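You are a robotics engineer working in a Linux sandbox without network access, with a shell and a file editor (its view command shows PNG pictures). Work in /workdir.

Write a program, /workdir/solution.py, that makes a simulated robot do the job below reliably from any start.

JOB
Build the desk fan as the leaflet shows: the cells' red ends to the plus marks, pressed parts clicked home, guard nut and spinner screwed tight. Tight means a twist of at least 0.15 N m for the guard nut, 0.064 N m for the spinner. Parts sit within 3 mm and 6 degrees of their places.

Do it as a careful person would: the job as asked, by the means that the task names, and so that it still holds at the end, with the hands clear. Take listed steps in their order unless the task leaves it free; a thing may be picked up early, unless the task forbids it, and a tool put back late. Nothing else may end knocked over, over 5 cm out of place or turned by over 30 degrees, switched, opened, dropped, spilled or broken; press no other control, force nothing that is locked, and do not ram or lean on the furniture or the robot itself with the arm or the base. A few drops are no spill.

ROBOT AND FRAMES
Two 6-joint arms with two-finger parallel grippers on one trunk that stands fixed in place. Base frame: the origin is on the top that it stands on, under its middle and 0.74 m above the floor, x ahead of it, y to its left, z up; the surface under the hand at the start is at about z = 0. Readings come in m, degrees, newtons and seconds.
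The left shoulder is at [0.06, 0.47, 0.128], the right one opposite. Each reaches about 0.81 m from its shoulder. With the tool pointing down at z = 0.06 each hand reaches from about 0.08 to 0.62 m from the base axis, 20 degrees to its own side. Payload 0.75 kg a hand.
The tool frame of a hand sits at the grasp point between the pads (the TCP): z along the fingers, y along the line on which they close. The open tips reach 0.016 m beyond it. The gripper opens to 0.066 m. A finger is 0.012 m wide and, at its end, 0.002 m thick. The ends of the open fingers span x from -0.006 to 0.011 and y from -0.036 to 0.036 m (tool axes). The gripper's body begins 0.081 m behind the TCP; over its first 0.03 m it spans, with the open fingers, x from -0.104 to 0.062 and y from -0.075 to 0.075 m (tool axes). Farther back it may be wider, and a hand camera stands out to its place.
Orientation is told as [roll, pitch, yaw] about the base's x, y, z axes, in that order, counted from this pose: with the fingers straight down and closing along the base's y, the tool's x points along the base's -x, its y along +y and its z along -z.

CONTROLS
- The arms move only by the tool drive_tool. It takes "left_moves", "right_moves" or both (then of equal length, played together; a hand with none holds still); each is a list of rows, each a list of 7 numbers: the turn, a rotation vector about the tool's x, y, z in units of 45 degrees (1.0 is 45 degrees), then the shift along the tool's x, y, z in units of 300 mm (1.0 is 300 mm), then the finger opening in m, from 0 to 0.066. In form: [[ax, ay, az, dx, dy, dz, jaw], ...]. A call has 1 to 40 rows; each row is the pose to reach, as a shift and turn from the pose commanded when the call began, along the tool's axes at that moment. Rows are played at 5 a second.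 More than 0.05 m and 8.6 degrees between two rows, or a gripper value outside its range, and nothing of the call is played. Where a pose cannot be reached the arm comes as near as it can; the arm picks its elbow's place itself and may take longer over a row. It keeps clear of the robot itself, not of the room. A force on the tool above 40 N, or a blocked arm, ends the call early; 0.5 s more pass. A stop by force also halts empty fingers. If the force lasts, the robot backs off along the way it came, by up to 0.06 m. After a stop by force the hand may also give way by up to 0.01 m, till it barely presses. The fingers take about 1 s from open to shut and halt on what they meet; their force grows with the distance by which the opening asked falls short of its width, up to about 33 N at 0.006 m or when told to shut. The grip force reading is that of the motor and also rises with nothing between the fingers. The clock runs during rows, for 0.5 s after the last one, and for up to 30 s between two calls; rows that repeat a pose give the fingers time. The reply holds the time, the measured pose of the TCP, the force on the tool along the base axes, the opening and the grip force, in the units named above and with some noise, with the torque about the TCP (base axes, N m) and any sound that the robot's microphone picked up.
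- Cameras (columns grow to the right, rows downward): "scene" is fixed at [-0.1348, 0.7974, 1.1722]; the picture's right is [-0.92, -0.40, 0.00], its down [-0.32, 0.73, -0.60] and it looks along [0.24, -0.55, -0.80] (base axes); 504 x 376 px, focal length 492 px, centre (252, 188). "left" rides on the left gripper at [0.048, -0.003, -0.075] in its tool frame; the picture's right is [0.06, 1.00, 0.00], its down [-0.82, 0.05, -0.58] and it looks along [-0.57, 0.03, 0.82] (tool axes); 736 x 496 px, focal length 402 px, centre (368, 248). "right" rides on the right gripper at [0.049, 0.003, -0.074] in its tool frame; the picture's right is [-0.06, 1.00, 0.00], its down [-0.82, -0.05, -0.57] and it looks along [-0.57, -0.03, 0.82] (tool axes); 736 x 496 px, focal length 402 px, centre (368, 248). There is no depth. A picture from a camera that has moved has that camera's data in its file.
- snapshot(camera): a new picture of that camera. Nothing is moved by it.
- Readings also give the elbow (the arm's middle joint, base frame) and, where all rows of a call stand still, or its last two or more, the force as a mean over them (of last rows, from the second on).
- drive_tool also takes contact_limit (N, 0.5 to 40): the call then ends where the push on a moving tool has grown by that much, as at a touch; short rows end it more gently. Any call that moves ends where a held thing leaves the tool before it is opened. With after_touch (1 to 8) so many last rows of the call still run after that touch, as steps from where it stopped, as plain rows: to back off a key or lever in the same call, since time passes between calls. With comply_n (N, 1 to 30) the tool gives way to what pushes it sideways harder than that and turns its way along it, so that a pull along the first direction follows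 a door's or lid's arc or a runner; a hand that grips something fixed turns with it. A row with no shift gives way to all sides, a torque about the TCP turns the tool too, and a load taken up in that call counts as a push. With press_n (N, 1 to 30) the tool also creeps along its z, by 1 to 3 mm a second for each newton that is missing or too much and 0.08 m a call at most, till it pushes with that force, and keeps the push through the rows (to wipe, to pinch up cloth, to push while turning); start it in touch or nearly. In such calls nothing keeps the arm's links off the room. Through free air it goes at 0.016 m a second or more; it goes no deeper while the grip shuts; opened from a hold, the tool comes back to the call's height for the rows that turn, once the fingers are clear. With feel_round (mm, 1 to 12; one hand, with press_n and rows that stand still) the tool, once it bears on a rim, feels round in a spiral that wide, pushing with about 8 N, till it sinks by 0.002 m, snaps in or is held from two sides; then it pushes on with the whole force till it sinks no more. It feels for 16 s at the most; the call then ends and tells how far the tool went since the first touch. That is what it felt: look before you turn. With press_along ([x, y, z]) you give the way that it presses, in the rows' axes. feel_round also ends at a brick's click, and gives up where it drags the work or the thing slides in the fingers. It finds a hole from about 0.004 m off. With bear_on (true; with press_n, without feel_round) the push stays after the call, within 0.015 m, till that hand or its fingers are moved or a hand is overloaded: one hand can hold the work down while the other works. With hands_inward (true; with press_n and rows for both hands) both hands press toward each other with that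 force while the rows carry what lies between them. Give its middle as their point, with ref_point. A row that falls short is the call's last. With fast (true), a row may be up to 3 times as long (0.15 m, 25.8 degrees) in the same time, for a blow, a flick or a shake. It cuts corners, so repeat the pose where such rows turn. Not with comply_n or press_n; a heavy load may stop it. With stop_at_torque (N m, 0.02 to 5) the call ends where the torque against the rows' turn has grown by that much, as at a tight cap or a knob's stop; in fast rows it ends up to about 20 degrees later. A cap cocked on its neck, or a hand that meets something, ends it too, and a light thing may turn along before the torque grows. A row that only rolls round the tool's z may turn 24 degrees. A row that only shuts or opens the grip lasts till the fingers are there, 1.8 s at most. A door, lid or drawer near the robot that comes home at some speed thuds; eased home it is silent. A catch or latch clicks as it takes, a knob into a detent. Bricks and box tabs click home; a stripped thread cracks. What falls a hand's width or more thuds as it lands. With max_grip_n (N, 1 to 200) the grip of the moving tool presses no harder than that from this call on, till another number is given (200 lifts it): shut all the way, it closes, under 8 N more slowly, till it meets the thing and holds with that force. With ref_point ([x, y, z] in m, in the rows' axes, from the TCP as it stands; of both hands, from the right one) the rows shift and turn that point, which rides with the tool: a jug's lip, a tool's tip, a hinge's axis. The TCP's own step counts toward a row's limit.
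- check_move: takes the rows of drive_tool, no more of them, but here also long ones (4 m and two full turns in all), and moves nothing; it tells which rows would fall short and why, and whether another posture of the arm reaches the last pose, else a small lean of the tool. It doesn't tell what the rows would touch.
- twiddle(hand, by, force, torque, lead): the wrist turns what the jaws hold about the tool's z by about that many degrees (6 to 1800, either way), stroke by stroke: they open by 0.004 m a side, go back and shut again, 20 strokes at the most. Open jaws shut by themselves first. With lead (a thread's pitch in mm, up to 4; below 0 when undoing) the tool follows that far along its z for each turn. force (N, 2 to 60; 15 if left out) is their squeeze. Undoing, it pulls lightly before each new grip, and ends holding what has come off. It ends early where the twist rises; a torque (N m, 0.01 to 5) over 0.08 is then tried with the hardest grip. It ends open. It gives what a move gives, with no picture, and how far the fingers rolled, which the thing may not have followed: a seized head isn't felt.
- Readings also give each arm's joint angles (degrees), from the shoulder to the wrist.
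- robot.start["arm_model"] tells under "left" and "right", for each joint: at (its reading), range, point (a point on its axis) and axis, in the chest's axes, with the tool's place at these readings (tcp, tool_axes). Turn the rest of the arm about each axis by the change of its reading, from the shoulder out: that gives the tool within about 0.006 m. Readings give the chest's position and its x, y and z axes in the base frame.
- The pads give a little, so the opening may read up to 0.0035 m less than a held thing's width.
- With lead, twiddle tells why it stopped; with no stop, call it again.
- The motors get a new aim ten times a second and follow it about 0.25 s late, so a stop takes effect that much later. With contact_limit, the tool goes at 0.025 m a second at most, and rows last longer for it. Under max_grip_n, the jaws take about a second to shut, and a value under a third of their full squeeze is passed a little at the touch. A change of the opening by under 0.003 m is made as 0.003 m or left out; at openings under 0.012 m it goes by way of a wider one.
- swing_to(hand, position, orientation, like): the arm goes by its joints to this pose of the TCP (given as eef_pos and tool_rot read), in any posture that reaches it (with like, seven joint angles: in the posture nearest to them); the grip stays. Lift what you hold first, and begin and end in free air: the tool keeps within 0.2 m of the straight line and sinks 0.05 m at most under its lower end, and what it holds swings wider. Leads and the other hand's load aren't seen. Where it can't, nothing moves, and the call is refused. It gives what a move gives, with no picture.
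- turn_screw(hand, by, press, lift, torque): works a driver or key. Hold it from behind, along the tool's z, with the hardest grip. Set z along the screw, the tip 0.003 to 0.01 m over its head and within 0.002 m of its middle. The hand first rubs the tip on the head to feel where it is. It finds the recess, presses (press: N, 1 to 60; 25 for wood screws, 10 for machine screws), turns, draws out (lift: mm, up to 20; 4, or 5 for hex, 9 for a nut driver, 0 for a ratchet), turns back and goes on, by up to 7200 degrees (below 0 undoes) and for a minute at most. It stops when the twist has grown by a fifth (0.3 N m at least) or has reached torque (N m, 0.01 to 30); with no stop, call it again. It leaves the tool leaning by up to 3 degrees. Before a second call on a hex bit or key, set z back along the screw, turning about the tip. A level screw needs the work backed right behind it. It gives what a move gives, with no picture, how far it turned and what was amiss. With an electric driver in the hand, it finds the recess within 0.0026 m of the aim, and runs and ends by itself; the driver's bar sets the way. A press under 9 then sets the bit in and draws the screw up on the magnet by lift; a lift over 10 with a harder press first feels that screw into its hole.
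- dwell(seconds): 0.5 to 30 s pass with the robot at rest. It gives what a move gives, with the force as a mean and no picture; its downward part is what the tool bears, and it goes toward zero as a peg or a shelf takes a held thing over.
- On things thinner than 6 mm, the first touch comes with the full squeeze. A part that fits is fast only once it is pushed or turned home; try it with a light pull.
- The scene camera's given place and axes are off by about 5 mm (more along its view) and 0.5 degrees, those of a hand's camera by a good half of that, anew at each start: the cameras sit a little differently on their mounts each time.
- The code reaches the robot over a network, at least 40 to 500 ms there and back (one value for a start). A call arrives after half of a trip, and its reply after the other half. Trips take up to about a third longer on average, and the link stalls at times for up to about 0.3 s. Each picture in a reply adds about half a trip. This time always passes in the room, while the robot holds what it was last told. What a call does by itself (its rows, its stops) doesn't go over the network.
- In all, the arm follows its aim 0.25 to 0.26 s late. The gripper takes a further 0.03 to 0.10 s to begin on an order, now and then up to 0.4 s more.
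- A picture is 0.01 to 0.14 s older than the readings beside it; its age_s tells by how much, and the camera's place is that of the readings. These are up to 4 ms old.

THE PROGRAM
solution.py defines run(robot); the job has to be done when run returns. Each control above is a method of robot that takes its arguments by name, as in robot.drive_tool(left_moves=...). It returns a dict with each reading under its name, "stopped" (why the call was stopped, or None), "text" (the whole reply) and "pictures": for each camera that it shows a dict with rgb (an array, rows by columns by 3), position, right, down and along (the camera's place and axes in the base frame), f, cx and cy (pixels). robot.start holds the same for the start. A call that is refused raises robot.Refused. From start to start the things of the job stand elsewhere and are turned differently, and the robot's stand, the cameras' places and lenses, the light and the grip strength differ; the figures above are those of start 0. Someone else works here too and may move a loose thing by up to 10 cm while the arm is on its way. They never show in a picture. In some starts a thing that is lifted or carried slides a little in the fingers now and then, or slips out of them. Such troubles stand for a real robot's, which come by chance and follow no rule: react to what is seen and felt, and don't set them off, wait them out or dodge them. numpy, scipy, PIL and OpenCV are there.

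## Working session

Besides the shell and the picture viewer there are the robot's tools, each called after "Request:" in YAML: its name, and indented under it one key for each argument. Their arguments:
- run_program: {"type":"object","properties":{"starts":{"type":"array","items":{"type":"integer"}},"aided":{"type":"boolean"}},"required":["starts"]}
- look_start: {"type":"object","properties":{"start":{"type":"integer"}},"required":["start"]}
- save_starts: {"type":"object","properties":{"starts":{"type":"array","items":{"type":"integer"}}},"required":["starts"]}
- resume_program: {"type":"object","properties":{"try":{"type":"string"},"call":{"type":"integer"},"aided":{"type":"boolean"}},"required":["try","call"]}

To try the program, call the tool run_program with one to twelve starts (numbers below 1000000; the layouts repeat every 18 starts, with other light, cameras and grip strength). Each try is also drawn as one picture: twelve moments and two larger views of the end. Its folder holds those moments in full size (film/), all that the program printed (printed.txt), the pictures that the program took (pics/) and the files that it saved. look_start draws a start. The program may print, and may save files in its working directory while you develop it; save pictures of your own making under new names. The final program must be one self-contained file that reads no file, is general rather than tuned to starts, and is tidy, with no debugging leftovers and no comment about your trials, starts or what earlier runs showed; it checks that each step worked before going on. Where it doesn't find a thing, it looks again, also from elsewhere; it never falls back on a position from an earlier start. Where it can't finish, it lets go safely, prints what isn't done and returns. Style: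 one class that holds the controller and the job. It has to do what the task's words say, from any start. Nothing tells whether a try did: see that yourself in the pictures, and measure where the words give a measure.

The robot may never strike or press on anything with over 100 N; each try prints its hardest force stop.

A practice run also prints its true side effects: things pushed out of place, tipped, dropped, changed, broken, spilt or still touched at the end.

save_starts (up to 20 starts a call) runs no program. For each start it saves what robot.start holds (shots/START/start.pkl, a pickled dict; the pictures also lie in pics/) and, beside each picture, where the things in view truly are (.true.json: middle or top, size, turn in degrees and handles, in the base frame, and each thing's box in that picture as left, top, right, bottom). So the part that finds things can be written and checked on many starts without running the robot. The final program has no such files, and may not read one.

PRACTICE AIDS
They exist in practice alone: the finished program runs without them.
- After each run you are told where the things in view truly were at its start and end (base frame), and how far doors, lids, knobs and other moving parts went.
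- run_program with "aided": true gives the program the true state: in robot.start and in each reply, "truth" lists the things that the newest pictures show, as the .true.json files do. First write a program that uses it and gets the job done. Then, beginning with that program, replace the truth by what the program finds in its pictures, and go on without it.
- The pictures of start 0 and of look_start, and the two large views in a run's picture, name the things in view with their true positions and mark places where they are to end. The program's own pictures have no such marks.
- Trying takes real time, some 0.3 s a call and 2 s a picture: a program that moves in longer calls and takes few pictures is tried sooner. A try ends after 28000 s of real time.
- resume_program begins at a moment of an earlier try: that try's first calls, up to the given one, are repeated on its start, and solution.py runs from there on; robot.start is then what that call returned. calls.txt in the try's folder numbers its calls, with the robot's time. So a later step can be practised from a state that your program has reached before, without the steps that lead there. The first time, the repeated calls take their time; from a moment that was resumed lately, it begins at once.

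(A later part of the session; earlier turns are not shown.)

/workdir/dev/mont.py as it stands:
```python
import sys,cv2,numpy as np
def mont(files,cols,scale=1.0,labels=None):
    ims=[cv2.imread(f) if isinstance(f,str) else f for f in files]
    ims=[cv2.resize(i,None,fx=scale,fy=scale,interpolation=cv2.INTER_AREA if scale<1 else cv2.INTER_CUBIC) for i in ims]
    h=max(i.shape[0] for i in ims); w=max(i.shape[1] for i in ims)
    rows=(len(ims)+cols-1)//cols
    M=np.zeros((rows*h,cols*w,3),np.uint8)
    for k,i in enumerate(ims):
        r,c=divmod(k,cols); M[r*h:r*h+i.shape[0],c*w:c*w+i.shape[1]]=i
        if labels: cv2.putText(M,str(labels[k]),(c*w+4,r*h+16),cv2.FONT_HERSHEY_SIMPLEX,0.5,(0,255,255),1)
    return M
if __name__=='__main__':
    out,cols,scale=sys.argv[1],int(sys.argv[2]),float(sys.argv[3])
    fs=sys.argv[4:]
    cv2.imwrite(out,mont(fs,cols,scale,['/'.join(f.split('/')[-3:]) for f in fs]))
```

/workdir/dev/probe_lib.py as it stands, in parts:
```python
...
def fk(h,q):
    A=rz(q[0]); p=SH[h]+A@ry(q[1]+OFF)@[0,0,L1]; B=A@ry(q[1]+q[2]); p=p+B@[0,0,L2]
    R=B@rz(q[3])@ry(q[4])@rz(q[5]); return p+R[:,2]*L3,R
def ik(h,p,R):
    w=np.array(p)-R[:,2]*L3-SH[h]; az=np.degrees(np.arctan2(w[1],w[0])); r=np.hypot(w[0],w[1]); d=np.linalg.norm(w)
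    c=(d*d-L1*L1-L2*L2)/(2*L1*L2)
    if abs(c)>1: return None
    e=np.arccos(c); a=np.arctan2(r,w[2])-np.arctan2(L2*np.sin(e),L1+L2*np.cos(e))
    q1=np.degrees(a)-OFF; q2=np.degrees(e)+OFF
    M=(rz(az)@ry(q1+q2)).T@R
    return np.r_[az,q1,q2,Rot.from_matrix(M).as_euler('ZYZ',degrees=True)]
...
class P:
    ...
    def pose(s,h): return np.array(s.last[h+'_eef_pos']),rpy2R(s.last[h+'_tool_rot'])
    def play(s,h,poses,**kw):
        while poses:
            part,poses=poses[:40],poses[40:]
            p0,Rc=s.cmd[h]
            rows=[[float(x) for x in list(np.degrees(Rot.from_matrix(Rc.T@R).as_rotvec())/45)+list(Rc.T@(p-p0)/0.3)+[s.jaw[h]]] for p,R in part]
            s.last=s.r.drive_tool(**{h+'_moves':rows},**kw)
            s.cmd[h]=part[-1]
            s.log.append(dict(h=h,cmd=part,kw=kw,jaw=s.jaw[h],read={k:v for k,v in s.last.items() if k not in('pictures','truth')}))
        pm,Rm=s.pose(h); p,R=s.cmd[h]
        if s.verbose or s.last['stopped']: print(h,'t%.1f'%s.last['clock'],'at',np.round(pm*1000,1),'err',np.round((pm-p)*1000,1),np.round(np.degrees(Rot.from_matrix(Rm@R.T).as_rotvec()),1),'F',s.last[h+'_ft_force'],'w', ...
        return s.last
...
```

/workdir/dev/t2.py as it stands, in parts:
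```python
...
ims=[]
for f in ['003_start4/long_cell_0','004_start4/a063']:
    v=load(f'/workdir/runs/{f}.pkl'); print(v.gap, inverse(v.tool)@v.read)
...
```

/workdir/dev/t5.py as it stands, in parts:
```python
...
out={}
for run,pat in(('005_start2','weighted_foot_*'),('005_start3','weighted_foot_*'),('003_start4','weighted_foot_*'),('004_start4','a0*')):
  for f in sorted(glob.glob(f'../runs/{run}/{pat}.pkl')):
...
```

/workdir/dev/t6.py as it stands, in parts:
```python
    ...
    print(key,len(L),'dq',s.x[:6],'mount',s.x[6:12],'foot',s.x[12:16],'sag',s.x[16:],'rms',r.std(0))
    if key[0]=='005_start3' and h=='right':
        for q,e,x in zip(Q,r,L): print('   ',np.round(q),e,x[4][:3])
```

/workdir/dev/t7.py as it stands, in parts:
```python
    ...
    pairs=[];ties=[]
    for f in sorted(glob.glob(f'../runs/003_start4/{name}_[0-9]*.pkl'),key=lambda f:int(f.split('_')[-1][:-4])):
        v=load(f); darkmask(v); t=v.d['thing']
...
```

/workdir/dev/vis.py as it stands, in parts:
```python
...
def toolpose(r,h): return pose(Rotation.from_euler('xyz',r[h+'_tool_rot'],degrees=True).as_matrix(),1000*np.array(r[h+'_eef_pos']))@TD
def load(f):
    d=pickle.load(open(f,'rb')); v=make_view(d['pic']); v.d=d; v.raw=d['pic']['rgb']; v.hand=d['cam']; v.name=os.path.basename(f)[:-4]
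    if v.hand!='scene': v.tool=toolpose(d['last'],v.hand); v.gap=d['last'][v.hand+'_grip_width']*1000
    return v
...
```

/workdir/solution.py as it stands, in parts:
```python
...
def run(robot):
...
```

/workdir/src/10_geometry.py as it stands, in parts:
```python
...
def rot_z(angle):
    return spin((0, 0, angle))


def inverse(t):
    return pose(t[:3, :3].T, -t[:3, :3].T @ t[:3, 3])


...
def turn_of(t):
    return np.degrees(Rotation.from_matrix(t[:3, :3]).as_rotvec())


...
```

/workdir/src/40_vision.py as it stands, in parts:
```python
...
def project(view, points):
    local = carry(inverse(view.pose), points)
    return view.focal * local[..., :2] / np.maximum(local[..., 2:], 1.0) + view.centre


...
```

View /workdir/dev/m1.png

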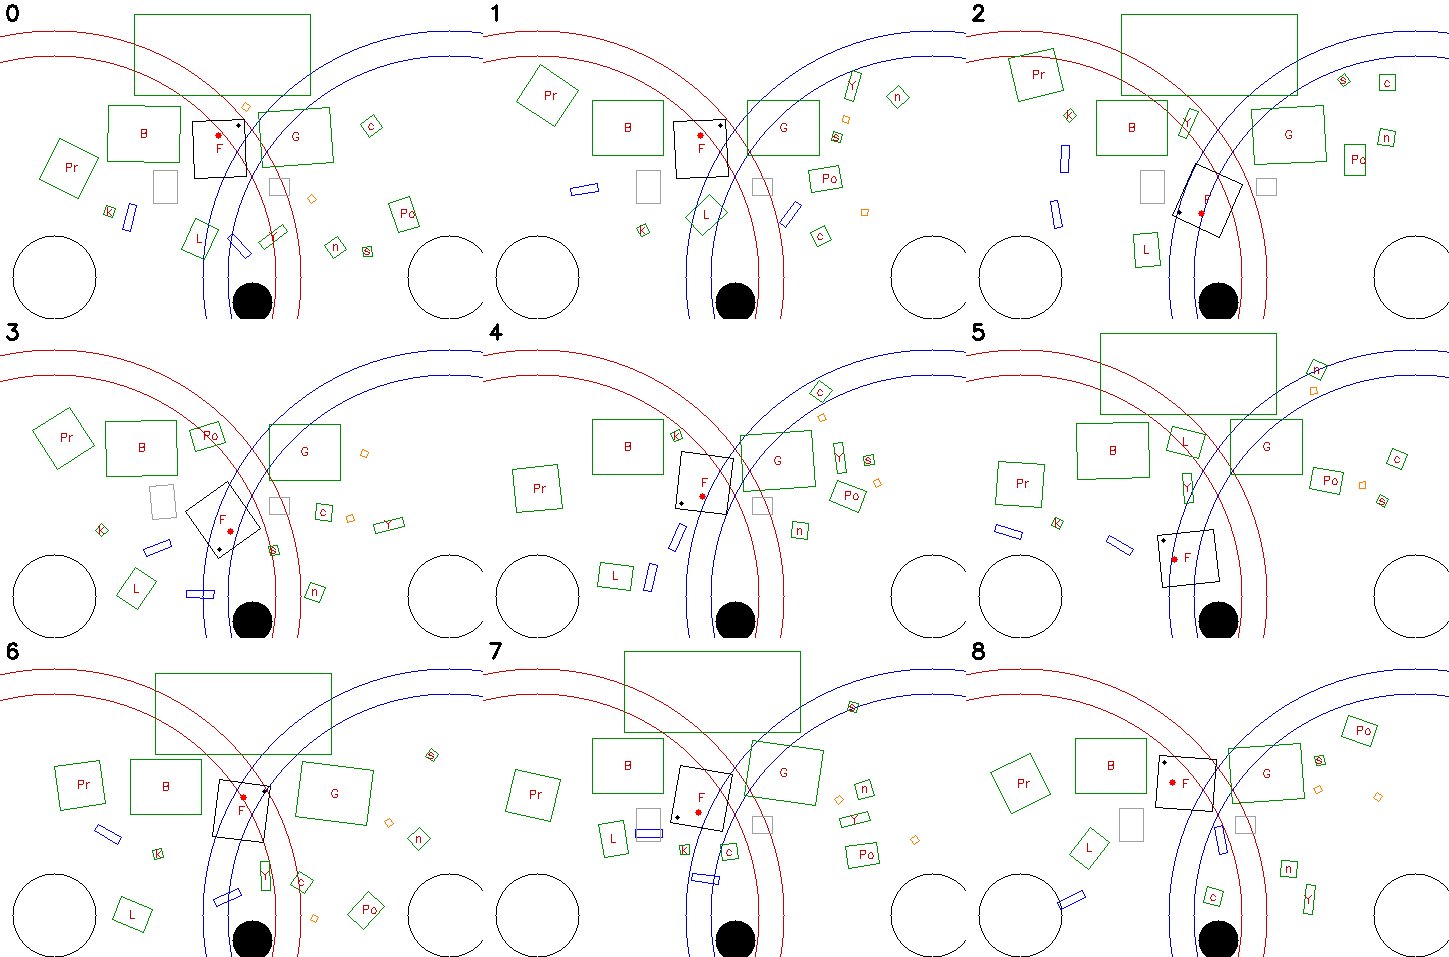

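View /workdir/dev/m2.png

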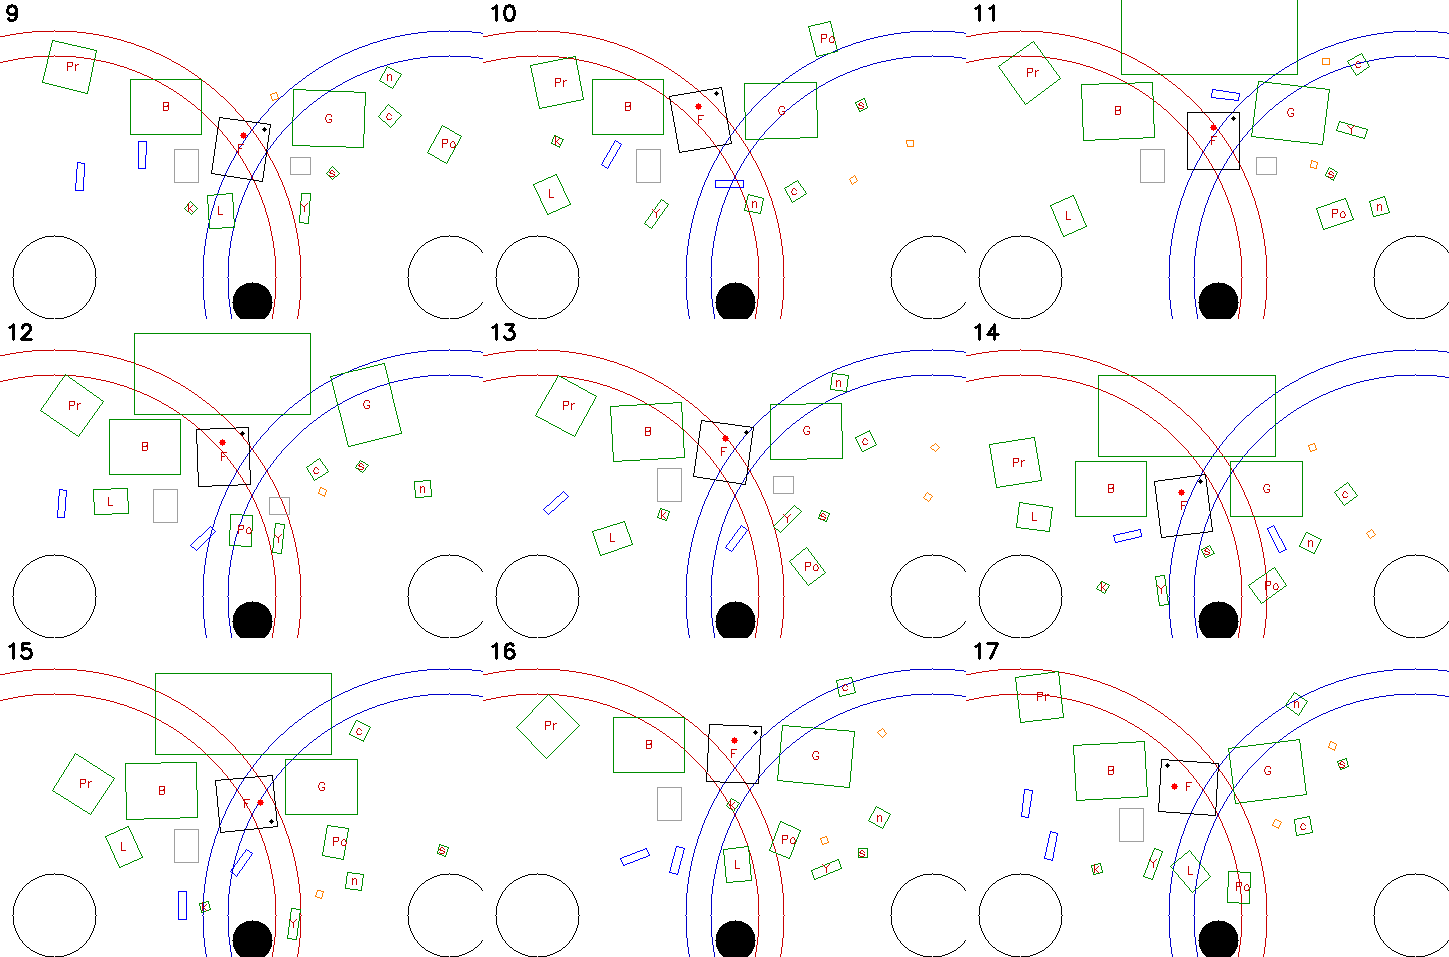

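```bash
cd /workdir/dev; cat > t8.py <<'EOF'
from vis import *
import probe_lib as pl
def FK(h,q): p,R=pl.fk(h,q); return pose(R,p*1000)
def jac(h,q):
    T=FK(h,q); J=[]
    for k in range(6):
        d=np.zeros(6); d[k]=1e-3; U=FK(h,q+d); J.append(np.r_[(U[:3,3]-T[:3,3])/1000,np.radians(turn_of(U@inverse(T)))]/np.radians(1e-3))
    return np.array(J).T
import matplotlib
EOF
python - <<'EOF'
import os; os.chdir('/workdir/dev')
exec(open('t8.py').read().replace('import matplotlib',''))
for run in('004_start4','005_start2','005_start3','003_start4'):
  L=pickle.load(open(f'../runs/{run}/log.pkl','rb'))
  if run[:3]=='004': print({k:v for k,v in L[5]['read'].items()})
  for hh in('left','right'):
    D=[];Tq=[];Q=[]
    for e in L:
        h=e['h']; r=e['read']
        if h!=hh or r['stopped'] or e['kw'] or any('reach' in k for k in r): continue
        qc=pl.ik(h,*e['cmd'][-1]); T=toolpose(r,h); qm=pl.ik(h,T[:3,3]/1000,T[:3,:3])
        if qc is None or qm is None or np.abs(qc-qm).max()>4: continue
        tau=-jac(h,qm).T@np.r_[r[h+'_ft_force'],r[h+'_moment']]
        D.append(qc-qm);Tq.append(tau);Q.append(qm)
    if len(D)<10: continue
    D=np.array(D);Tq=np.array(Tq);Q=np.array(Q)
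    print(run,hh,len(D))
    for k in range(6):
        A=np.c_[D[:,k],np.ones(len(D))]; c=np.linalg.lstsq(A,Tq[:,k],rcond=None)[0]
        print('  j',k,'K Nm/deg %.3f b %.3f res %.3f'%(c[0],c[1],(A@c-Tq[:,k]).std()),'pct',np.percentile(D[:,k],[5,25,50,75,95]))
EOF
```

```text
{'stopped': None, 'text': "clock: 13.9\nleft_eef_pos: [0.3194, 0.0899, 0.0961]\nleft_tool_rot: [0.0, -0.2, -54.8]\nleft_ft_force: [-5.1, 9.9, -2.7]\nleft_moment: [-0.26, -0.27, -0.04]\nleft_grip_width: 0.0659\nleft_finger_force: 0.0\nleft_joint angles: [55.7, 22.9, 0.0, 83.6, 0.0, 73.3, 0.8]\nleft_elbow: [0.1569, 0.3281, 0.3809]\nright_eef_pos: [0.2497, -0.4515, 0.2489]\nright_tool_rot: [0.7, 0.1, -0.2]\nright_ft_force: [5.1, 1.7, 2.0]\nright_moment: [-0.08, -0.17, -0.04]\nright_grip_width: 0.0659\nright_finger_force: 0.0\nright_joint angles: [4.8, -31.8, 0.0, 115.2, 0.7, 96.6, 5.1]\nright_elbow: [-0.047, -0.4791, 0.414]\nleft joints allow a turn about the tool's z of: [170.0, -170.0]\nchest position: [-0.0001, 0.0, 0.1281]\nchest axes: [[1.0, 0.0, 0.0], [0.0, 1.0, 0.0], [0.0, 0.0, 1.0]]", 'clock': 13.9, 'left_eef_pos': [0.3194, 0.0899, 0.0961], 'left_tool_rot': [0.0, -0.2, -54.8], 'left_ft_force': [-5.1, 9.9, -2.7], 'left_moment': [-0.26, -0.27, -0.04], 'left_grip_width': 0.0659, 'left_finger_force': 0.0, 'left_joint angles': [55.7, 22.9, 0.0, 83.6, 0.0, 73.3, 0.8], 'left_elbow': [0.1569, 0.3281, 0.3809], 'right_eef_pos': [0.2497, -0.4515, 0.2489], 'right_tool_rot': [0.7, 0.1, -0.2], 'right_ft_force': [5.1, 1.7, 2.0], 'right_moment': [-0.08, -0.17, -0.04], 'right_grip_width': 0.0659, 'right_finger_force': 0.0, 'right_joint angles': [4.8, -31.8, 0.0, 115.2, 0.7, 96.6, 5.1], 'right_elbow': [-0.047, -0.4791, 0.414], "left joints allow a turn about the tool's z of": [170.0, -170.0], 'chest position':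 [-0.0001, 0.0, 0.1281], 'chest axes': [[1.0, 0.0, 0.0], [0.0, 1.0, 0.0], [0.0, 0.0, 1.0]]}
004_start4 left 123
  j 0 K Nm/deg 0.902 b 0.035 res 0.274 pct [-0.22 -0.12 -0.08 -0.04  0.19]
  j 1 K Nm/deg 0.079 b -0.128 res 1.210 pct [-1.44 -0.11  0.55  0.82  0.94]
  j 2 K Nm/deg 6.311 b 1.021 res 1.428 pct [-0.8  -0.56 -0.33  0.09  0.43]
  j 3 K Nm/deg -0.114 b -0.004 res 0.137 pct [-0.02 -0.01  0.01  0.09  0.11]
  j 4 K Nm/deg -4.664 b 0.197 res 1.099 pct [-0.34 -0.1   0.2   0.3   0.48]
  j 5 K Nm/deg 0.106 b -0.001 res 0.022 pct [-0.16 -0.06 -0.04 -0.01  0.29]
005_start2 left 62
  j 0 K Nm/deg 0.271 b 0.184 res 0.486 pct [-1.19 -0.39  0.02  0.2   0.34]
  j 1 K Nm/deg 0.023 b 0.611 res 1.093 pct [-1.85 -1.19  0.19  0.74  1.15]
  j 2 K Nm/deg 1.504 b 1.918 res 2.383 pct [-1.03 -0.44  0.02  0.25  0.42]
  j 3 K Nm/deg -0.038 b -0.020 res 0.182 pct [-0.57 -0.43 -0.21  1.14  1.33]
  j 4 K Nm/deg -1.194 b 1.065 res 2.077 pct [-0.37 -0.18 -0.04  0.21  0.45]
  j 5 K Nm/deg 0.004 b 0.007 res 0.041 pct [-1.39 -0.89 -0.06  0.28  0.52]
005_start2 right 53
  j 0 K Nm/deg -0.429 b 0.016 res 0.806 pct [-0.47 -0.3  -0.21 -0.06  0.12]
  j 1 K Nm/deg -0.240 b 0.028 res 1.437 pct [-2.42 -1.97 -0.65 -0.01  0.63]
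  j 2 K Nm/deg 1.048 b 0.984 res 3.685 pct [-0.68  0.04  0.29  0.52  1.4 ]
  j 3 K Nm/deg 0.015 b -0.026 res 0.200 pct [-0.28  0.67  0.76  0.93  1.14]
  j 4 K Nm/deg -0.327 b 0.688 res 2.975 pct [-0.57 -0.35 -0.26 -0.02  0.44]
  j 5 K Nm/deg 0.050 b -0.001 res 0.039 pct [-0.68 -0.54 -0.07  0.11  0.28]
005_start3 left 56
  j 0 K Nm/deg 0.312 b 0.168 res 0.476 pct [-1.08 -0.11  0.03  0.13  0.26]
  j 1 K Nm/deg 0.205 b 0.803 res 1.124 pct [-1.62 -1.29  0.3   0.48  0.65]
  j 2 K Nm/deg 1.002 b 1.377 res 2.720 pct [-0.28  0.07  0.42  0.56  0.8 ]
  j 3 K Nm/deg 0.092 b 0.019 res 0.153 pct [-0.67 -0.31 -0.17  0.39  0.92]
  j 4 K Nm/deg -0.896 b 0.510 res 2.009 pct [-0.64 -0.46 -0.24 -0.11  0.14]
  j 5 K Nm/deg 0.030 b 0.005 res 0.037 pct [-1.11 -0.33  0.07  0.27  0.44]
005_start3 right 37
  j 0 K Nm/deg 0.227 b -0.086 res 0.695 pct [-0.24 -0.19 -0.05  0.49  0.72]
  j 1 K Nm/deg -0.103 b 0.130 res 1.108 pct [-1.86 -1.22  0.13  0.51  0.68]
  j 2 K Nm/deg 0.698 b 0.572 res 2.930 pct [-0.53 -0.29 -0.06  0.24  1.36]
  j 3 K Nm/deg 0.010 b -0.004 res 0.226 pct [-1.12 -0.69  0.28  0.47  0.57]
  j 4 K Nm/deg -0.239 b 0.242 res 2.485 pct [-0.83 -0.21  0.08  0.35  0.51]
  j 5 K Nm/deg 0.014 b -0.001 res 0.036 pct [-0.56 -0.38 -0.04  0.34  0.92]
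003_start4 left 54
  j 0 K Nm/deg 0.011 b 0.018 res 0.411 pct [-1.61 -0.34 -0.08  0.1   0.57]
  j 1 K Nm/deg 1.021 b 0.100 res 0.879 pct [-0.87 -0.19  0.56  0.93  1.25]
  j 2 K Nm/deg 2.691 b 1.148 res 1.360 pct [-0.94 -0.29  0.03  0.22  0.53]
  j 3 K Nm/deg 0.016 b -0.097 res 0.240 pct [-0.83 -0.53  0.37  1.09  1.36]
  j 4 K Nm/deg -0.011 b 0.170 res 0.959 pct [-0.62 -0.27 -0.07  0.1   0.41]
  j 5 K Nm/deg -0.001 b -0.011 res 0.046 pct [-1.82 -1.08 -0.31  0.46  0.82]
003_start4 right 92
  j 0 K Nm/deg 0.092 b 0.101 res 0.549 pct [-0.4  -0.18  0.04  0.16  0.47]
  j 1 K Nm/deg 0.984 b 0.316 res 1.075 pct [-1.31 -0.31  0.43  0.69  0.95]
  j 2 K Nm/deg 3.480 b 0.740 res 1.662 pct [-0.85 -0.23  0.16  0.33  0.71]
  j 3 K Nm/deg -0.004 b -0.108 res 0.229 pct [-0.54 -0.19  0.05  0.48  1.02]
  j 4 K Nm/deg -0.985 b 0.229 res 1.145 pct [-0.56 -0.34 -0.08  0.11  0.39]
  j 5 K Nm/deg 0.014 b -0.006 res 0.048 pct [-0.99 -0.42 -0.06  0.21  0.88]
```

```bash
cd /workdir/dev; python - <<'EOF'
import os; os.chdir('/workdir/dev')
exec(open('t8.py').read().replace('import matplotlib',''))
for run,hh in(('004_start4','left'),('003_start4','right')):
    L=pickle.load(open(f'../runs/{run}/log.pkl','rb'))
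    D=[];Tf=[];Tm=[];Q=[];hold=[]
    for e in L:
        h=e['h']; r=e['read']
        if h!=hh or r['stopped'] or e['kw'] or any('reach' in k for k in r): continue
        qc=pl.ik(h,*e['cmd'][-1]); T=toolpose(r,h); qm=pl.ik(h,T[:3,3]/1000,T[:3,:3])
        if qc is None or qm is None or np.abs(qc-qm).max()>4: continue
        J=jac(h,qm); Tf.append(-J[:3].T@r[h+'_ft_force']); Tm.append(-J[3:].T@r[h+'_moment'])
        D.append(qc-qm);Q.append(qm)
        if run[:3]=='004' and (len(D)%4==0 or len(D)>100) and len(D)<116: print(len(D),qc-qm,Tf[-1]+Tm[-1],Tm[-1],r[h+'_ft_force'])
    D=np.array(D);Tf=np.array(Tf);Tm=np.array(Tm)
    for k in range(6):
        A=np.c_[Tf[:,k],Tm[:,k],np.ones(len(D))]; c=np.linalg.lstsq(A,D[:,k],rcond=None)[0]
        print('  j',k,c,'res %.3f of %.3f'%((A@c-D[:,k]).std(),D[:,k].std()))
EOF
```

```text
4 [-0.19  0.59 -0.59 -0.01  0.6   0.01] [-0.01 -0.95 -3.89 -0.11 -2.24 -0.03] [ 0.03  0.34  0.34 -0.1   0.34 -0.03] [-7.2, 10.7, -1.9]
8 [-0.17  0.08 -0.38  0.    0.2  -0.07] [ 0.2  -2.   -3.72  0.02 -1.62 -0.01] [ 0.01  0.34  0.34 -0.06  0.34 -0.01] [-5.9, 7.9, -4.5]
12 [-0.11 -0.31 -0.81  0.01  0.42 -0.02] [-0.08 -1.93 -2.47 -0.11 -0.69 -0.02] [ 0.02  0.36  0.36 -0.06  0.36 -0.02] [-2.8, 4.5, -4.7]
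16 [-0.12  0.15  0.05  0.1  -0.   -0.05] [-0.4   1.69  2.76 -0.24  1.06 -0.04] [ 0.04 -0.33 -0.33 -0.05 -0.33 -0.04] [4.7, -5.2, 4.0]
20 [-0.11  0.57  0.33  0.09 -0.31 -0.04] [ 0.26  1.87  2.    0.04  0.38 -0.01] [ 0.01 -0.36 -0.36 -0.06 -0.36 -0.01] [1.6, -3.3, 4.6]
24 [-0.12  0.84  0.02  0.09  0.04 -0.05] [-0.1   1.49  1.02 -0.14 -0.17 -0.04] [ 0.04 -0.35 -0.35 -0.09 -0.35 -0.04] [0.7, -0.5, 3.9]
28 [-0.1   0.96  0.09  0.09 -0.05 -0.03] [-0.41  1.98  1.46 -0.23 -0.06 -0.01] [ 0.01 -0.34 -0.34 -0.06 -0.34 -0.01] [1.5, -0.6, 4.9]
32 [-0.12  0.79  0.35  0.09 -0.34 -0.05] [ 0.03  1.82  1.89 -0.01  0.34  0.01] [-0.01 -0.34 -0.34 -0.03 -0.34  0.01] [1.8, -2.8, 4.3]
36 [-0.1   0.28 -0.5   0.1   0.32 -0.04] [ 0.38 -1.15 -2.71  0.15 -1.24  0.02] [-0.02  0.36  0.36 -0.02  0.36  0.02] [-5.2, 6.1, -2.4]
40 [-0.07 -0.24 -0.8   0.12  0.44 -0.01] [-0.02 -2.01 -2.58 -0.03 -0.73  0.01] [-0.01  0.37  0.37 -0.02  0.37  0.01] [-3.1, 4.6, -4.6]
44 [-0.08  0.35 -0.56  0.1   0.32 -0.01] [-0.09 -1.51 -3.54 -0.07 -1.71  0.01] [-0.01  0.37  0.37 -0.04  0.37  0.01] [-5.7, 8.7, -3.2]
48 [-0.07  1.12 -0.93  0.1   0.42 -0.09] [-0.27 -1.55 -4.68 -0.03 -2.62  0.01] [-0.01  0.36  0.36  0.08  0.36  0.01] [-7.9, 12.6, -3.0]
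52 [-0.06  0.95 -0.52  0.1   0.17 -0.09] [ 0.03 -0.97 -4.21  0.09 -2.58  0.01] [-0.01  0.38  0.38  0.08  0.38  0.01] [-8.4, 12.2, -1.8]
56 [-0.04 -0.71  0.29  0.01 -0.18 -0.04] [-0.36  0.62  3.36 -0.08  2.05  0.02] [-0.02 -0.36 -0.36  0.06 -0.36  0.02] [7.4, -9.6, 1.0]
60 [-0.03 -1.41  0.14  0.02 -0.12 -0.04] [0.06 0.3  4.71 0.08 3.2  0.01] [-0.01 -0.33 -0.33  0.06 -0.33  0.01] [9.8, -14.7, -0.5]
64 [-0.04 -1.38  0.41  0.02 -0.33 -0.05] [-0.34  0.47  4.72 -0.07  3.05  0.02] [-0.02 -0.38 -0.38  0.06 -0.38  0.02] [10.2, -13.8, 0.1]
68 [-0.04 -1.46  0.5   0.02 -0.34 -0.05] [ 0.    0.54  4.48  0.04  2.78 -0.01] [ 0.01 -0.39 -0.39  0.05 -0.39 -0.01] [8.9, -13.1, 0.4]
72 [-0.06 -1.28  0.43  0.02 -0.34 -0.06] [0.39 0.1  4.13 0.21 2.68 0.03] [-0.03 -0.38 -0.38  0.03 -0.38  0.03] [7.8, -13.2, -0.5]
76 [-0.05  0.17 -0.47 -0.    0.4  -0.05] [-0.47 -1.44 -3.61 -0.19 -1.72  0.01] [-0.01  0.36  0.36  0.01  0.36  0.01] [-5.0, 9.2, -3.1]
80 [-0.06  0.88 -0.76 -0.01  0.48 -0.06] [-0.28 -0.83 -3.88 -0.11 -2.25  0.  ] [0.   0.35 0.35 0.01 0.35 0.  ] [-6.8, 11.1, -1.6]
84 [ 0.17  0.93 -0.63 -0.01  0.3   0.27] [-0.1  -1.09 -3.29  0.01 -1.74  0.05] [-0.05  0.31  0.31  0.03  0.31  0.05] [-5.7, 8.5, -2.3]
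88 [ 0.18  0.87 -0.5   0.    0.23  0.27] [ 0.23 -0.97 -3.53  0.12 -1.95  0.03] [-0.03  0.34  0.34  0.02  0.34  0.03] [-7.1, 9.0, -2.0]
92 [ 0.16  0.88 -0.56  0.01  0.28  0.26] [-0.06  0.54 -0.12 -0.07 -0.38  0.01] [-0.01 -0.05 -0.05 -0.04 -0.05  0.01] [-0.9, 1.4, 1.4]
96 [-0.22  0.79 -0.47  0.01  0.28 -0.22] [-0.61  0.01 -1.72 -0.24 -1.19 -0.02] [ 0.02  0.14  0.14  0.02  0.14 -0.02] [-2.8, 6.2, 0.2]
100 [-0.2   0.65 -0.29 -0.    0.14 -0.1 ] [-0.16  0.17 -1.39 -0.08 -1.06 -0.06] [ 0.06  0.09  0.09  0.01  0.09 -0.06] [-2.9, 5.0, 0.6]
101 [-0.11  0.62 -0.27 -0.    0.16 -0.1 ] [-0.05 -0.05 -1.96 -0.03 -1.37 -0.01] [ 0.01  0.11  0.11 -0.01  0.11 -0.01] [-4.1, 6.2, 0.2]
102 [-0.17  0.66 -0.32 -0.01  0.16 -0.17] [ 0.1   0.55 -1.41  0.02 -1.29 -0.02] [ 0.02  0.04  0.04 -0.01  0.04 -0.02] [-3.9, 5.4, 1.6]
103 [-0.22  0.61 -0.27 -0.01  0.15 -0.11] [ 0.07  1.09  1.01  0.05  0.17 -0.03] [ 0.03 -0.11 -0.11  0.03 -0.11 -0.03] [0.7, -1.2, 2.5]
104 [-0.22  0.59 -0.27 -0.01  0.18 -0.11] [ 0.12  0.14 -1.28  0.08 -1.   -0.01] [ 0.01  0.04  0.04  0.04  0.04 -0.01] [-3.1, 4.2, 0.6]
105 [-0.24  0.56 -0.27 -0.01  0.2  -0.14] [ 0.29  0.17 -1.28  0.19 -1.05 -0.01] [ 0.01 -0.01 -0.01  0.07 -0.01 -0.01] [-3.4, 4.0, 0.8]
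106 [-0.12  0.58 -0.3  -0.02  0.22 -0.02] [-0.24  1.23  1.05 -0.09  0.1  -0.05] [ 0.05 -0.15 -0.15  0.03 -0.15 -0.05] [1.2, -0.7, 2.9]
107 [-0.17  0.61 -0.36 -0.02  0.25 -0.06] [-0.5   0.44 -0.97 -0.24 -0.97 -0.01] [ 0.01 -0.04 -0.04 -0.03 -0.04 -0.01] [-1.6, 4.5, 1.4]
108 [-0.21  0.66 -0.41 -0.02  0.24 -0.1 ] [-0.2  -0.74 -3.43 -0.13 -2.12 -0.01] [ 0.01  0.16  0.16 -0.04  0.16 -0.01] [-5.8, 9.8, -1.1]
109 [-0.27  0.61 -0.32 -0.02  0.21 -0.17] [ 0.17  0.22 -1.17  0.07 -0.96 -0.04] [ 0.04  0.02  0.02  0.01  0.02 -0.04] [-2.9, 4.0, 0.8]
110 [-0.31  0.59 -0.35 -0.02  0.26 -0.2 ] [-0.27  1.25  1.5  -0.09  0.4   0.  ] [ 0.   -0.2  -0.2   0.03 -0.2   0.  ] [2.1, -2.2, 2.9]
111 [-0.19  0.57 -0.36 -0.02  0.19 -0.08] [ 0.07  0.47 -1.16  0.06 -1.11  0.  ] [-0.   -0.04 -0.04  0.04 -0.04  0.  ] [-3.0, 4.5, 1.5]
112 [-0.1   0.55 -0.35 -0.02  0.2   0.01] [ 0.14 -0.97 -3.88  0.11 -2.38 -0.02] [ 0.02  0.12  0.12  0.06  0.12 -0.02] [-6.8, 10.5, -1.4]
113 [ 0.16  0.56 -0.37 -0.03  0.3   0.27] [-0.04  0.66 -0.11  0.02 -0.47  0.  ] [-0.   -0.11 -0.11  0.04 -0.11  0.  ] [-0.9, 1.6, 1.8]
114 [ 0.27  0.54 -0.33 -0.03  0.29  0.37] [ 0.36 -0.56 -2.48  0.23 -1.4   0.04] [-0.04  0.29  0.29  0.06  0.29  0.04] [-5.2, 6.7, -1.2]
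115 [ 0.25  0.55 -0.33 -0.03  0.28  0.36] [0.36 0.59 0.64 0.26 0.24 0.08] [-0.08  0.05  0.05  0.08  0.05  0.08] [-0.3, -1.3, 1.1]
  j 0 [ 0.11 -2.28 -0.06] res 0.096 of 0.122
  j 1 [0.7  4.02 0.27] res 0.456 of 0.759
  j 2 [ 0.09 -0.21 -0.2 ] res 0.193 of 0.402
  j 3 [ 0.01 -0.17  0.03] res 0.048 of 0.049
  j 4 [-0.03  0.57  0.1 ] res 0.135 of 0.265
  j 5 [ 1.56e+09  2.70e+00 -1.77e-03] res 0.109 of 0.130
  j 0 [0.06 0.65 0.01] res 0.279 of 0.283
  j 1 [0.54 2.09 0.07] res 0.515 of 0.753
  j 2 [ 0.08 -0.53 -0.09] res 0.314 of 0.468
  j 3 [-0.03 -0.73  0.12] res 0.513 of 0.516
  j 4 [-0.02  0.44 -0.04] res 0.281 of 0.319
  j 5 [ 3.55e+09  2.26e+00 -8.48e-02] res 0.599 of 0.609
```

```bash
cd /workdir/dev; python - <<'EOF'
import os; os.chdir('/workdir/dev')
exec(open('t8.py').read().replace('import matplotlib',''))
L=pickle.load(open(f'../runs/004_start4/log.pkl','rb'))
h='left'; prev=None
for i,e in enumerate(L):
    r=e['read']
    if e['h']!=h: continue
    qc=pl.ik(h,*e['cmd'][-1]); T=toolpose(r,h); qm=pl.ik(h,T[:3,3]/1000,T[:3,:3]); A=rot_z(-qm[0])[:3,:3]
    if prev is not None and (i<34 or i>116): print(i,'%.1f'%r['clock'],'dcmd',qc-prev[0],'dq',qm-prev[1],'e',qc-qm,'F',np.round(A@r[h+'_ft_force'],1),np.round(A@(T[:3,3]-[319,88,0]),1),e['kw'] or '',(r['stopped'] or '')[:20])
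    prev=qc,qm
EOF
```

```text
2 7.1 dcmd [  0.     2.54   7.73  -0.   -10.27   0.  ] dq [ -0.01   0.24   8.27   0.03 -10.71   0.09] e [-0.23  0.86 -0.21 -0.01  0.25 -0.03] F [2.  0.7 5.2] [ 0.4  1.9 95.9]  
3 11.9 dcmd [ 0.   -0.12 -0.21 -0.    0.33  0.  ] dq [-0.04  0.02  0.29 -0.   -0.11 -0.04] e [-0.19  0.73 -0.71 -0.01  0.68  0.01] F [-10.8   0.8  -0.8] [-0.7  1.6 94.3]  
4 12.8 dcmd [ 0.   -0.11 -0.22  0.    0.33 -0.  ] dq [-0.    0.02 -0.34 -0.    0.41 -0.  ] e [-0.19  0.59 -0.59 -0.01  0.6   0.01] F [-12.9   0.1  -1.9] [-0.5  1.6 95.8]  
5 13.9 dcmd [ 0.   -0.11 -0.22 -0.    0.33  0.  ] dq [-0.02  0.09 -0.2  -0.01  0.51 -0.02] e [-0.17  0.39 -0.61 -0.    0.42  0.03] F [-11.1   1.4  -2.7] [-1.3  1.4 96.1]  
6 14.8 dcmd [ 0.   -0.11 -0.22  0.    0.33  0.  ] dq [-0.03 -0.01 -0.14 -0.    0.35 -0.03] e [-0.14  0.29 -0.69  0.    0.4   0.06] F [-10.2   0.3  -2.8] [-1.9  1.2 96.9]  
7 15.9 dcmd [ 0.   -0.11 -0.23 -0.    0.33  0.  ] dq [ 0.05 -0.07 -0.13 -0.    0.3   0.05] e [-0.19  0.26 -0.78  0.    0.43  0.01] F [-8.7  0.1 -4.7] [-2.2  1.5 98.1]  
8 16.8 dcmd [ 0.   -0.11 -0.23  0.    0.33 -0.  ] dq [-0.02  0.07 -0.63  0.    0.56  0.08] e [-0.17  0.08 -0.38  0.    0.2  -0.07] F [-9.9 -0.4 -4.5] [ -1.1   1.4 100.7]  
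9 18.0 dcmd [ 0.   -0.1  -0.23 -0.    0.33  0.  ] dq [-0.02 -0.06 -0.14 -0.    0.3  -0.02] e [-0.15  0.04 -0.47  0.    0.24 -0.06] F [-8.2 -0.9 -4.5] [ -1.5   1.2 101.9]  
10 18.9 dcmd [ 0.   -0.1  -0.23  0.    0.34 -0.  ] dq [ 0.    0.04 -0.15 -0.    0.3   0.  ] e [-0.16 -0.11 -0.56  0.01  0.27 -0.06] F [-6.8  0.7 -4. ] [ -1.8   1.2 102.3]  
11 20.0 dcmd [ 0.   -0.1  -0.24 -0.    0.34  0.  ] dq [-0.01 -0.03 -0.02 -0.    0.16 -0.01] e [-0.15 -0.17 -0.77  0.01  0.45 -0.05] F [-4.9  0.6 -4.4] [ -2.2   1.2 102.7]  
12 20.9 dcmd [ 0.   -0.1  -0.24  0.    0.34 -0.  ] dq [-0.03  0.04 -0.2  -0.    0.36 -0.03] e [-0.11 -0.31 -0.81  0.01  0.42 -0.02] F [-5.3  0.2 -4.7] [ -2.5   0.9 103.4]  
13 22.1 dcmd [ 0.    0.1   0.24 -0.   -0.34  0.  ] dq [-0.   -0.05 -0.01  0.   -0.05 -0.  ] e [-0.11 -0.17 -0.57  0.01  0.13 -0.01] F [-4.6  0.9 -2.7] [ -2.3   0.9 103.8]  
14 22.9 dcmd [ 0.    0.1   0.24  0.   -0.34 -0.  ] dq [-0.01  0.05 -0.14  0.   -0.11 -0.01] e [-0.1  -0.12 -0.19  0.01 -0.09  0.  ] F [ 2.4 -0.2  0.5] [ -1.3   0.8 104.1]  
15 24.1 dcmd [ 0.    0.1   0.23 -0.   -0.34  0.  ] dq [ 0.04 -0.07  0.17 -0.1  -0.5   0.06] e [-0.13  0.06 -0.13  0.1   0.08 -0.06] F [5.6 0.4 2.9] [ -0.4   0.7 103.8]  
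16 25.0 dcmd [ 0.    0.1   0.23  0.   -0.33 -0.  ] dq [-0.01  0.01  0.04  0.   -0.25 -0.01] e [-0.12  0.15  0.05  0.1  -0.   -0.05] F [6.9 1.  4. ] [  0.3   0.6 103.5]  
17 26.1 dcmd [ 0.    0.11  0.23 -0.   -0.33  0.  ] dq [-0.    0.05  0.2  -0.   -0.25 -0.  ] e [-0.12  0.21  0.08  0.1  -0.09 -0.04] F [6.6 0.3 3.3] [  0.2   0.6 102.1]  
18 27.0 dcmd [ 0.    0.11  0.23  0.   -0.33 -0.  ] dq [-0.   -0.07  0.36  0.   -0.4   0.  ] e [-0.12  0.39 -0.06  0.1  -0.02 -0.04] F [5.7 0.7 3.8] [ -0.2   0.6 100.8]  
19 28.2 dcmd [ 0.    0.11  0.22 -0.   -0.33  0.  ] dq [-0.   -0.01  0.07  0.   -0.16 -0.  ] e [-0.11  0.5   0.09  0.1  -0.19 -0.04] F [ 2.9 -0.5  3.9] [  0.    0.6 100.5]  
20 29.1 dcmd [ 0.    0.11  0.22  0.   -0.33 -0.  ] dq [ 0.    0.04 -0.03  0.   -0.22  0.  ] e [-0.11  0.57  0.33  0.09 -0.31 -0.04] F [ 3.6 -0.5  4.6] [  0.9   0.6 100.3]  
21 30.2 dcmd [ 0.    0.11  0.22 -0.   -0.33  0.  ] dq [ 0.    0.04  0.59 -0.   -0.53  0.  ] e [-0.12  0.65 -0.04  0.1  -0.1  -0.04] F [ 3.3 -0.9  4.2] [-0.2  0.6 97. ]  
22 31.1 dcmd [ 0.    0.12  0.21  0.   -0.33 -0.  ] dq [-0.   -0.01  0.07  0.   -0.16 -0.  ] e [-0.11  0.77  0.1   0.1  -0.27 -0.04] F [0.3 0.2 3.4] [ 0.   0.6 96.7]  
23 32.3 dcmd [ 0.    0.12  0.21 -0.   -0.33  0.  ] dq [-0.04  0.07  0.33  0.   -0.5  -0.04] e [-0.08  0.82 -0.02  0.09 -0.1  -0.  ] F [ 2.8 -1.3  4.1] [ 0.1  0.3 94.5]  
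24 33.2 dcmd [ 0.    0.12  0.21  0.   -0.33 -0.  ] dq [ 0.04  0.1   0.17  0.   -0.46  0.04] e [-0.12  0.84  0.02  0.09  0.04 -0.05] F [0.8 0.3 3.9] [ 0.8  0.7 92.9]  
25 34.4 dcmd [ 0.    0.12  0.2   0.   -0.33 -0.  ] dq [-0.03  0.07  0.1   0.   -0.18 -0.03] e [-0.08  0.89  0.13  0.09 -0.11 -0.01] F [ 1.8 -0.2  4.4] [ 0.9  0.4 91.8]  
26 35.3 dcmd [ 0.    0.12  0.2  -0.   -0.33  0.  ] dq [ 0.02  0.07  0.15 -0.   -0.22  0.02] e [-0.1   0.94  0.18  0.09 -0.22 -0.03] F [1.5 1.4 5.7] [ 0.8  0.5 90.5]  
27 36.4 dcmd [ 0.    0.13  0.2   0.   -0.32 -0.  ] dq [-0.02  0.16  0.21  0.   -0.37 -0.02] e [-0.08  0.91  0.17  0.09 -0.18 -0.01] F [0.7 0.9 4.9] [ 0.9  0.3 88.2]  
28 37.3 dcmd [ 0.    0.13  0.2  -0.   -0.32  0.  ] dq [ 0.02  0.08  0.28  0.   -0.46  0.02] e [-0.1   0.96  0.09  0.09 -0.05 -0.03] F [1.3 0.9 4.9] [ 1.1  0.5 86.2]  
29 38.6 dcmd [ 0.    0.13  0.19 -0.   -0.32  0.  ] dq [ 0.03  0.17  0.17 -0.   -0.34  0.03] e [-0.13  0.92  0.11  0.09 -0.03 -0.06] F [1.8 0.6 5.6] [ 1.2  0.7 84. ]  
30 39.5 dcmd [ 0.    0.13  0.19 -0.   -0.32  0.  ] dq [-0.04  0.15  0.08 -0.   -0.13 -0.04] e [-0.09  0.91  0.22  0.09 -0.22 -0.02] F [ 2.2 -0.2  4.6] [ 1.1  0.4 82.4]  
31 40.6 dcmd [ 0.    0.13  0.19  0.   -0.32 -0.  ] dq [ 0.02  0.28  0.09 -0.   -0.27  0.03] e [-0.12  0.76  0.32  0.09 -0.28 -0.05] F [-0.6 -0.8  4.2] [ 1.4  0.6 79.7]  
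32 41.5 dcmd [ 0.    0.14  0.19 -0.   -0.32  0.  ] dq [ 0.    0.1   0.16 -0.   -0.26  0.  ] e [-0.12  0.79  0.35  0.09 -0.34 -0.05] F [ 3.3 -0.1  4.3] [ 1.4  0.6 78.1]  
33 42.7 dcmd [ 0.   -0.14 -0.19  0.    0.32 -0.  ] dq [ 0.   -0.01  0.11 -0.   -0.09  0.  ] e [-0.12  0.67  0.06  0.09  0.07 -0.05] F [-6.7  0.2 -0.1] [ 1.2  0.7 77.7]  
117 129.0 dcmd [ 0.25 -0.01  0.02 -0.   -0.01  0.25] dq [ 0.34  0.02 -0.01 -0.   -0.01  0.44] e [ 0.17  0.45 -0.2  -0.02  0.15  0.18] F [ 0.1 -1.5  1.5] [  0.2 -11.3  92.6]  
118 129.8 dcmd [ 0.25 -0.01  0.02  0.   -0.01  0.25] dq [ 0.24 -0.02  0.01 -0.    0.01  0.14] e [ 0.18  0.45 -0.18 -0.02  0.13  0.28] F [ 0.3 -1.3  1.4] [ 0.1 -9.4 92.7]  
119 131.0 dcmd [ 0.25 -0.01  0.02 -0.   -0.01  0.25] dq [ 0.22 -0.09  0.18 -0.   -0.09  0.22] e [ 0.21  0.52 -0.34 -0.01  0.22  0.31] F [1.7 0.3 1.6] [-0.4 -7.6 92.5]  
120 131.9 dcmd [ 0.25 -0.01  0.02  0.   -0.01  0.25] dq [ 0.26  0.04 -0.02 -0.   -0.02  0.26] e [ 0.2   0.47 -0.3  -0.01  0.23  0.3 ] F [-0.3 -0.9  0.7] [-0.3 -5.5 92.3]  
121 133.0 dcmd [ 0.25 -0.01  0.01 -0.   -0.    0.25] dq [ 0.26 -0.01  0.03 -0.   -0.02  0.26] e [ 0.19  0.47 -0.32 -0.01  0.25  0.29] F [ 2.  -1.   2.4] [-0.4 -3.5 92.2]  
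122 133.9 dcmd [ 0.25 -0.01  0.01 -0.   -0.    0.25] dq [ 0.28  0.08 -0.11 -0.    0.13  0.28] e [ 0.15  0.38 -0.19 -0.01  0.11  0.26] F [ 2.  -0.3  2. ] [-0.3 -1.2 92.1]  
123 137.9 dcmd [-6.19  6.86 -6.4  -0.   -0.46 -6.19] dq [-5.88  7.5  -5.92  0.08 -0.26 -5.71] e [-0.16 -0.25 -0.68 -0.08 -0.09 -0.23] F [-8.6  0.1  1.1] [ 26.5 -48.3  59.5]  
124 139.5 dcmd [ 0.    3.7   3.77 -0.   -7.47  0.  ] dq [-0.02  0.62 -0.44 -0.04  0.12 -0.  ] e [-0.14  2.82  3.54 -0.05 -7.68 -0.23] F [-5.  -0.5 -2.1] [ 27.6 -48.5  56.4] {'contact_limit': 4} stopped in row 1 (le
```

```bash
cd /workdir/dev; cat crop.py mont.py; ls ../runs/003_start4/*.png | sed 's/.*\///; s/_[0-9]*.png//' | sort | uniq -c; python - <<'EOF'
import os; os.chdir('/workdir/dev')
from models import *
ims=[]
for f,c in (('back_guard_0',0),('back_guard_9',0),('three-blade_propeller_0',0),('three-blade_propeller_8',0),('front_guard_2',0),('front_guard_8',0)):
    try: v=load(f'../runs/003_start4/{f}.pkl')
    except Exception as e: print(e); continue
    ims.append(v.raw[20:400,100:640,::-1])
cv2.imwrite('m1.png',mont(ims,3))
EOF
```

```text
import sys,cv2,numpy as np
sys.path.insert(0,'/workdir/dev'); from mont import mont
out,cols,scale=sys.argv[1],int(sys.argv[2]),float(sys.argv[3]); x0,y0,x1,y1=map(int,sys.argv[4].split(','))
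fs=sys.argv[5:]
def g(i): return (255*(i/255.)**0.8).astype(np.uint8)
cv2.imwrite(out,mont([g(cv2.imread(f)[y0:y1,x0:x1]) for f in fs],cols,scale,[f.split('/')[-1][:-4] for f in fs]))
import sys,cv2,numpy as np
def mont(files,cols,scale=1.0,labels=None):
    ims=[cv2.imread(f) if isinstance(f,str) else f for f in files]
    ims=[cv2.resize(i,None,fx=scale,fy=scale,interpolation=cv2.INTER_AREA if scale<1 else cv2.INTER_CUBIC) for i in ims]
    h=max(i.shape[0] for i in ims); w=max(i.shape[1] for i in ims)
    rows=(len(ims)+cols-1)//cols
    M=np.zeros((rows*h,cols*w,3),np.uint8)
    for k,i in enumerate(ims):
        r,c=divmod(k,cols); M[r*h:r*h+i.shape[0],c*w:c*w+i.shape[1]]=i
        if labels: cv2.putText(M,str(labels[k]),(c*w+4,r*h+16),cv2.FONT_HERSHEY_SIMPLEX,0.5,(0,255,255),1)
    return M
if __name__=='__main__':
    out,cols,scale=sys.argv[1],int(sys.argv[2]),float(sys.argv[3])
    fs=sys.argv[4:]
    cv2.imwrite(out,mont(fs,cols,scale,['/'.join(f.split('/')[-3:]) for f in fs]))
     11 back_guard
      9 battery_lid
      4 centre_cap
      1 film.png
     11 front_guard
      9 guard_nut
      9 long_cell
     12 motor_pod
      9 rim_clip
      8 speed_knob
      9 spinner
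      9 three_blade_propeller
     10 weighted_foot
     12 yoke
      9 yoke_rest
[Errno 2] No such file or directory: '../runs/003_start4/three-blade_propeller_0.pkl'
[Errno 2] No such file or directory: '../runs/003_start4/three-blade_propeller_8.pkl'
```

View /workdir/dev/m1.png

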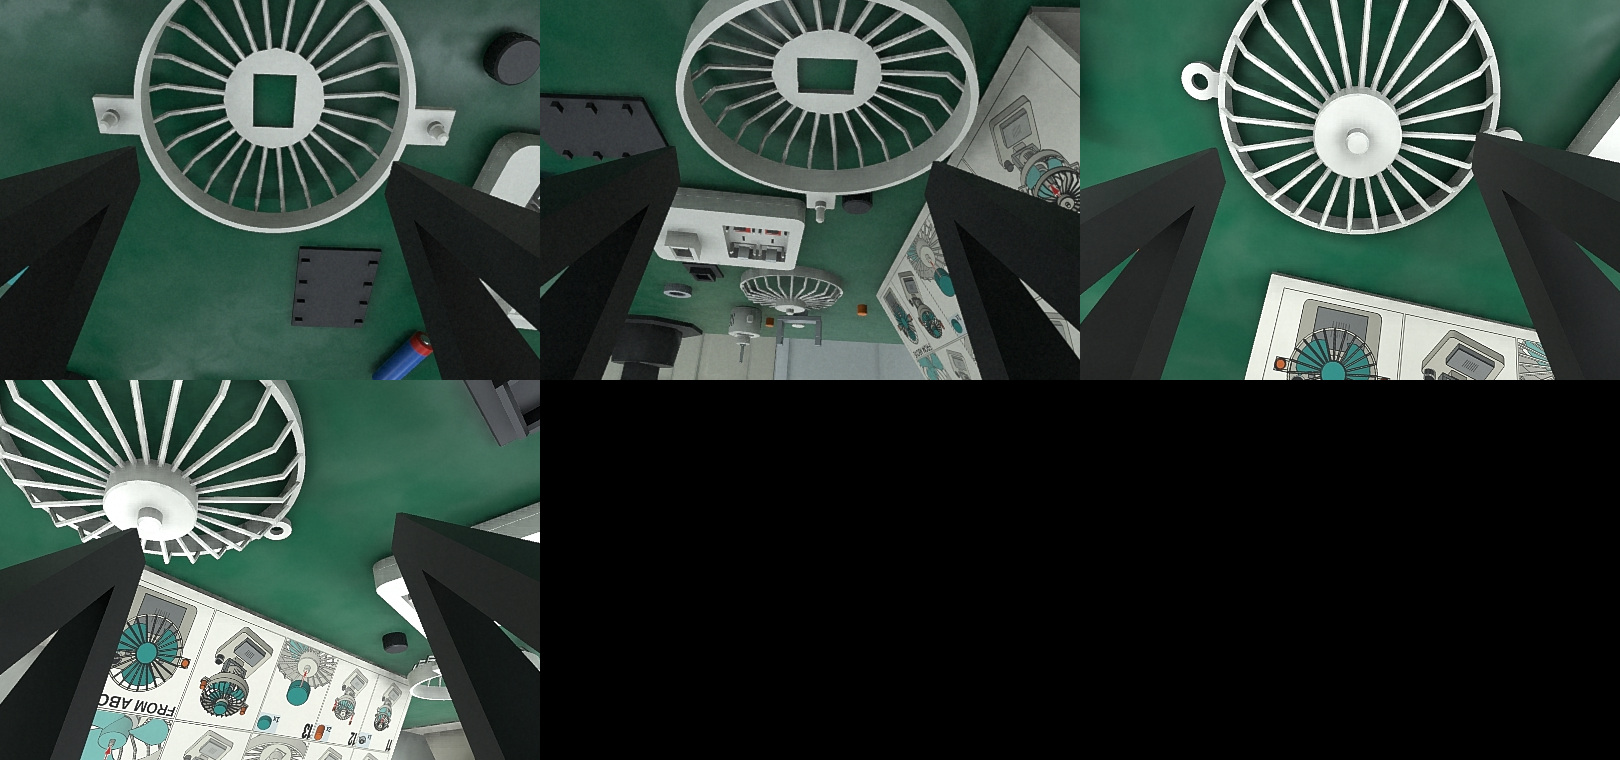

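```bash
cd /workdir/dev; python - <<'EOF'
import os; os.chdir('/workdir/dev')
from models import *
ims=[]
def cut(f,w,sc):
    v=load(f); t=v.d['thing']; c=project(v,np.array(t['centre'])*1000).astype(int)
    x0=int(np.clip(c[0]-w,0,736-2*w)); y0=int(np.clip(c[1]-w*.75,0,496-1.5*w))
    return cv2.resize(v.raw[y0:y0+int(1.5*w),x0:x0+2*w,::-1],(400,300),interpolation=cv2.INTER_CUBIC)
R='../runs/003_start4/'
for k in(0,3,6,8): ims.append(cut(R+f'three_blade_propeller_{k}.pkl',190,1))
for f in('guard_nut_0','guard_nut_7','spinner_0','spinner_7','rim_clip_0','rim_clip_7','centre_cap_0'): ims.append(cut(R+f+'.pkl',110,1))
ims.append(cut('../runs/005_start2/speed_knob_left_0.pkl',110,1))
for f in('battery_lid_0','battery_lid_7','long_cell_0','motor_pod_8'): ims.append(cut(R+f+'.pkl',180,1))
cv2.imwrite('m1.png',mont(ims,4))
EOF
```

```text
(no output)
```

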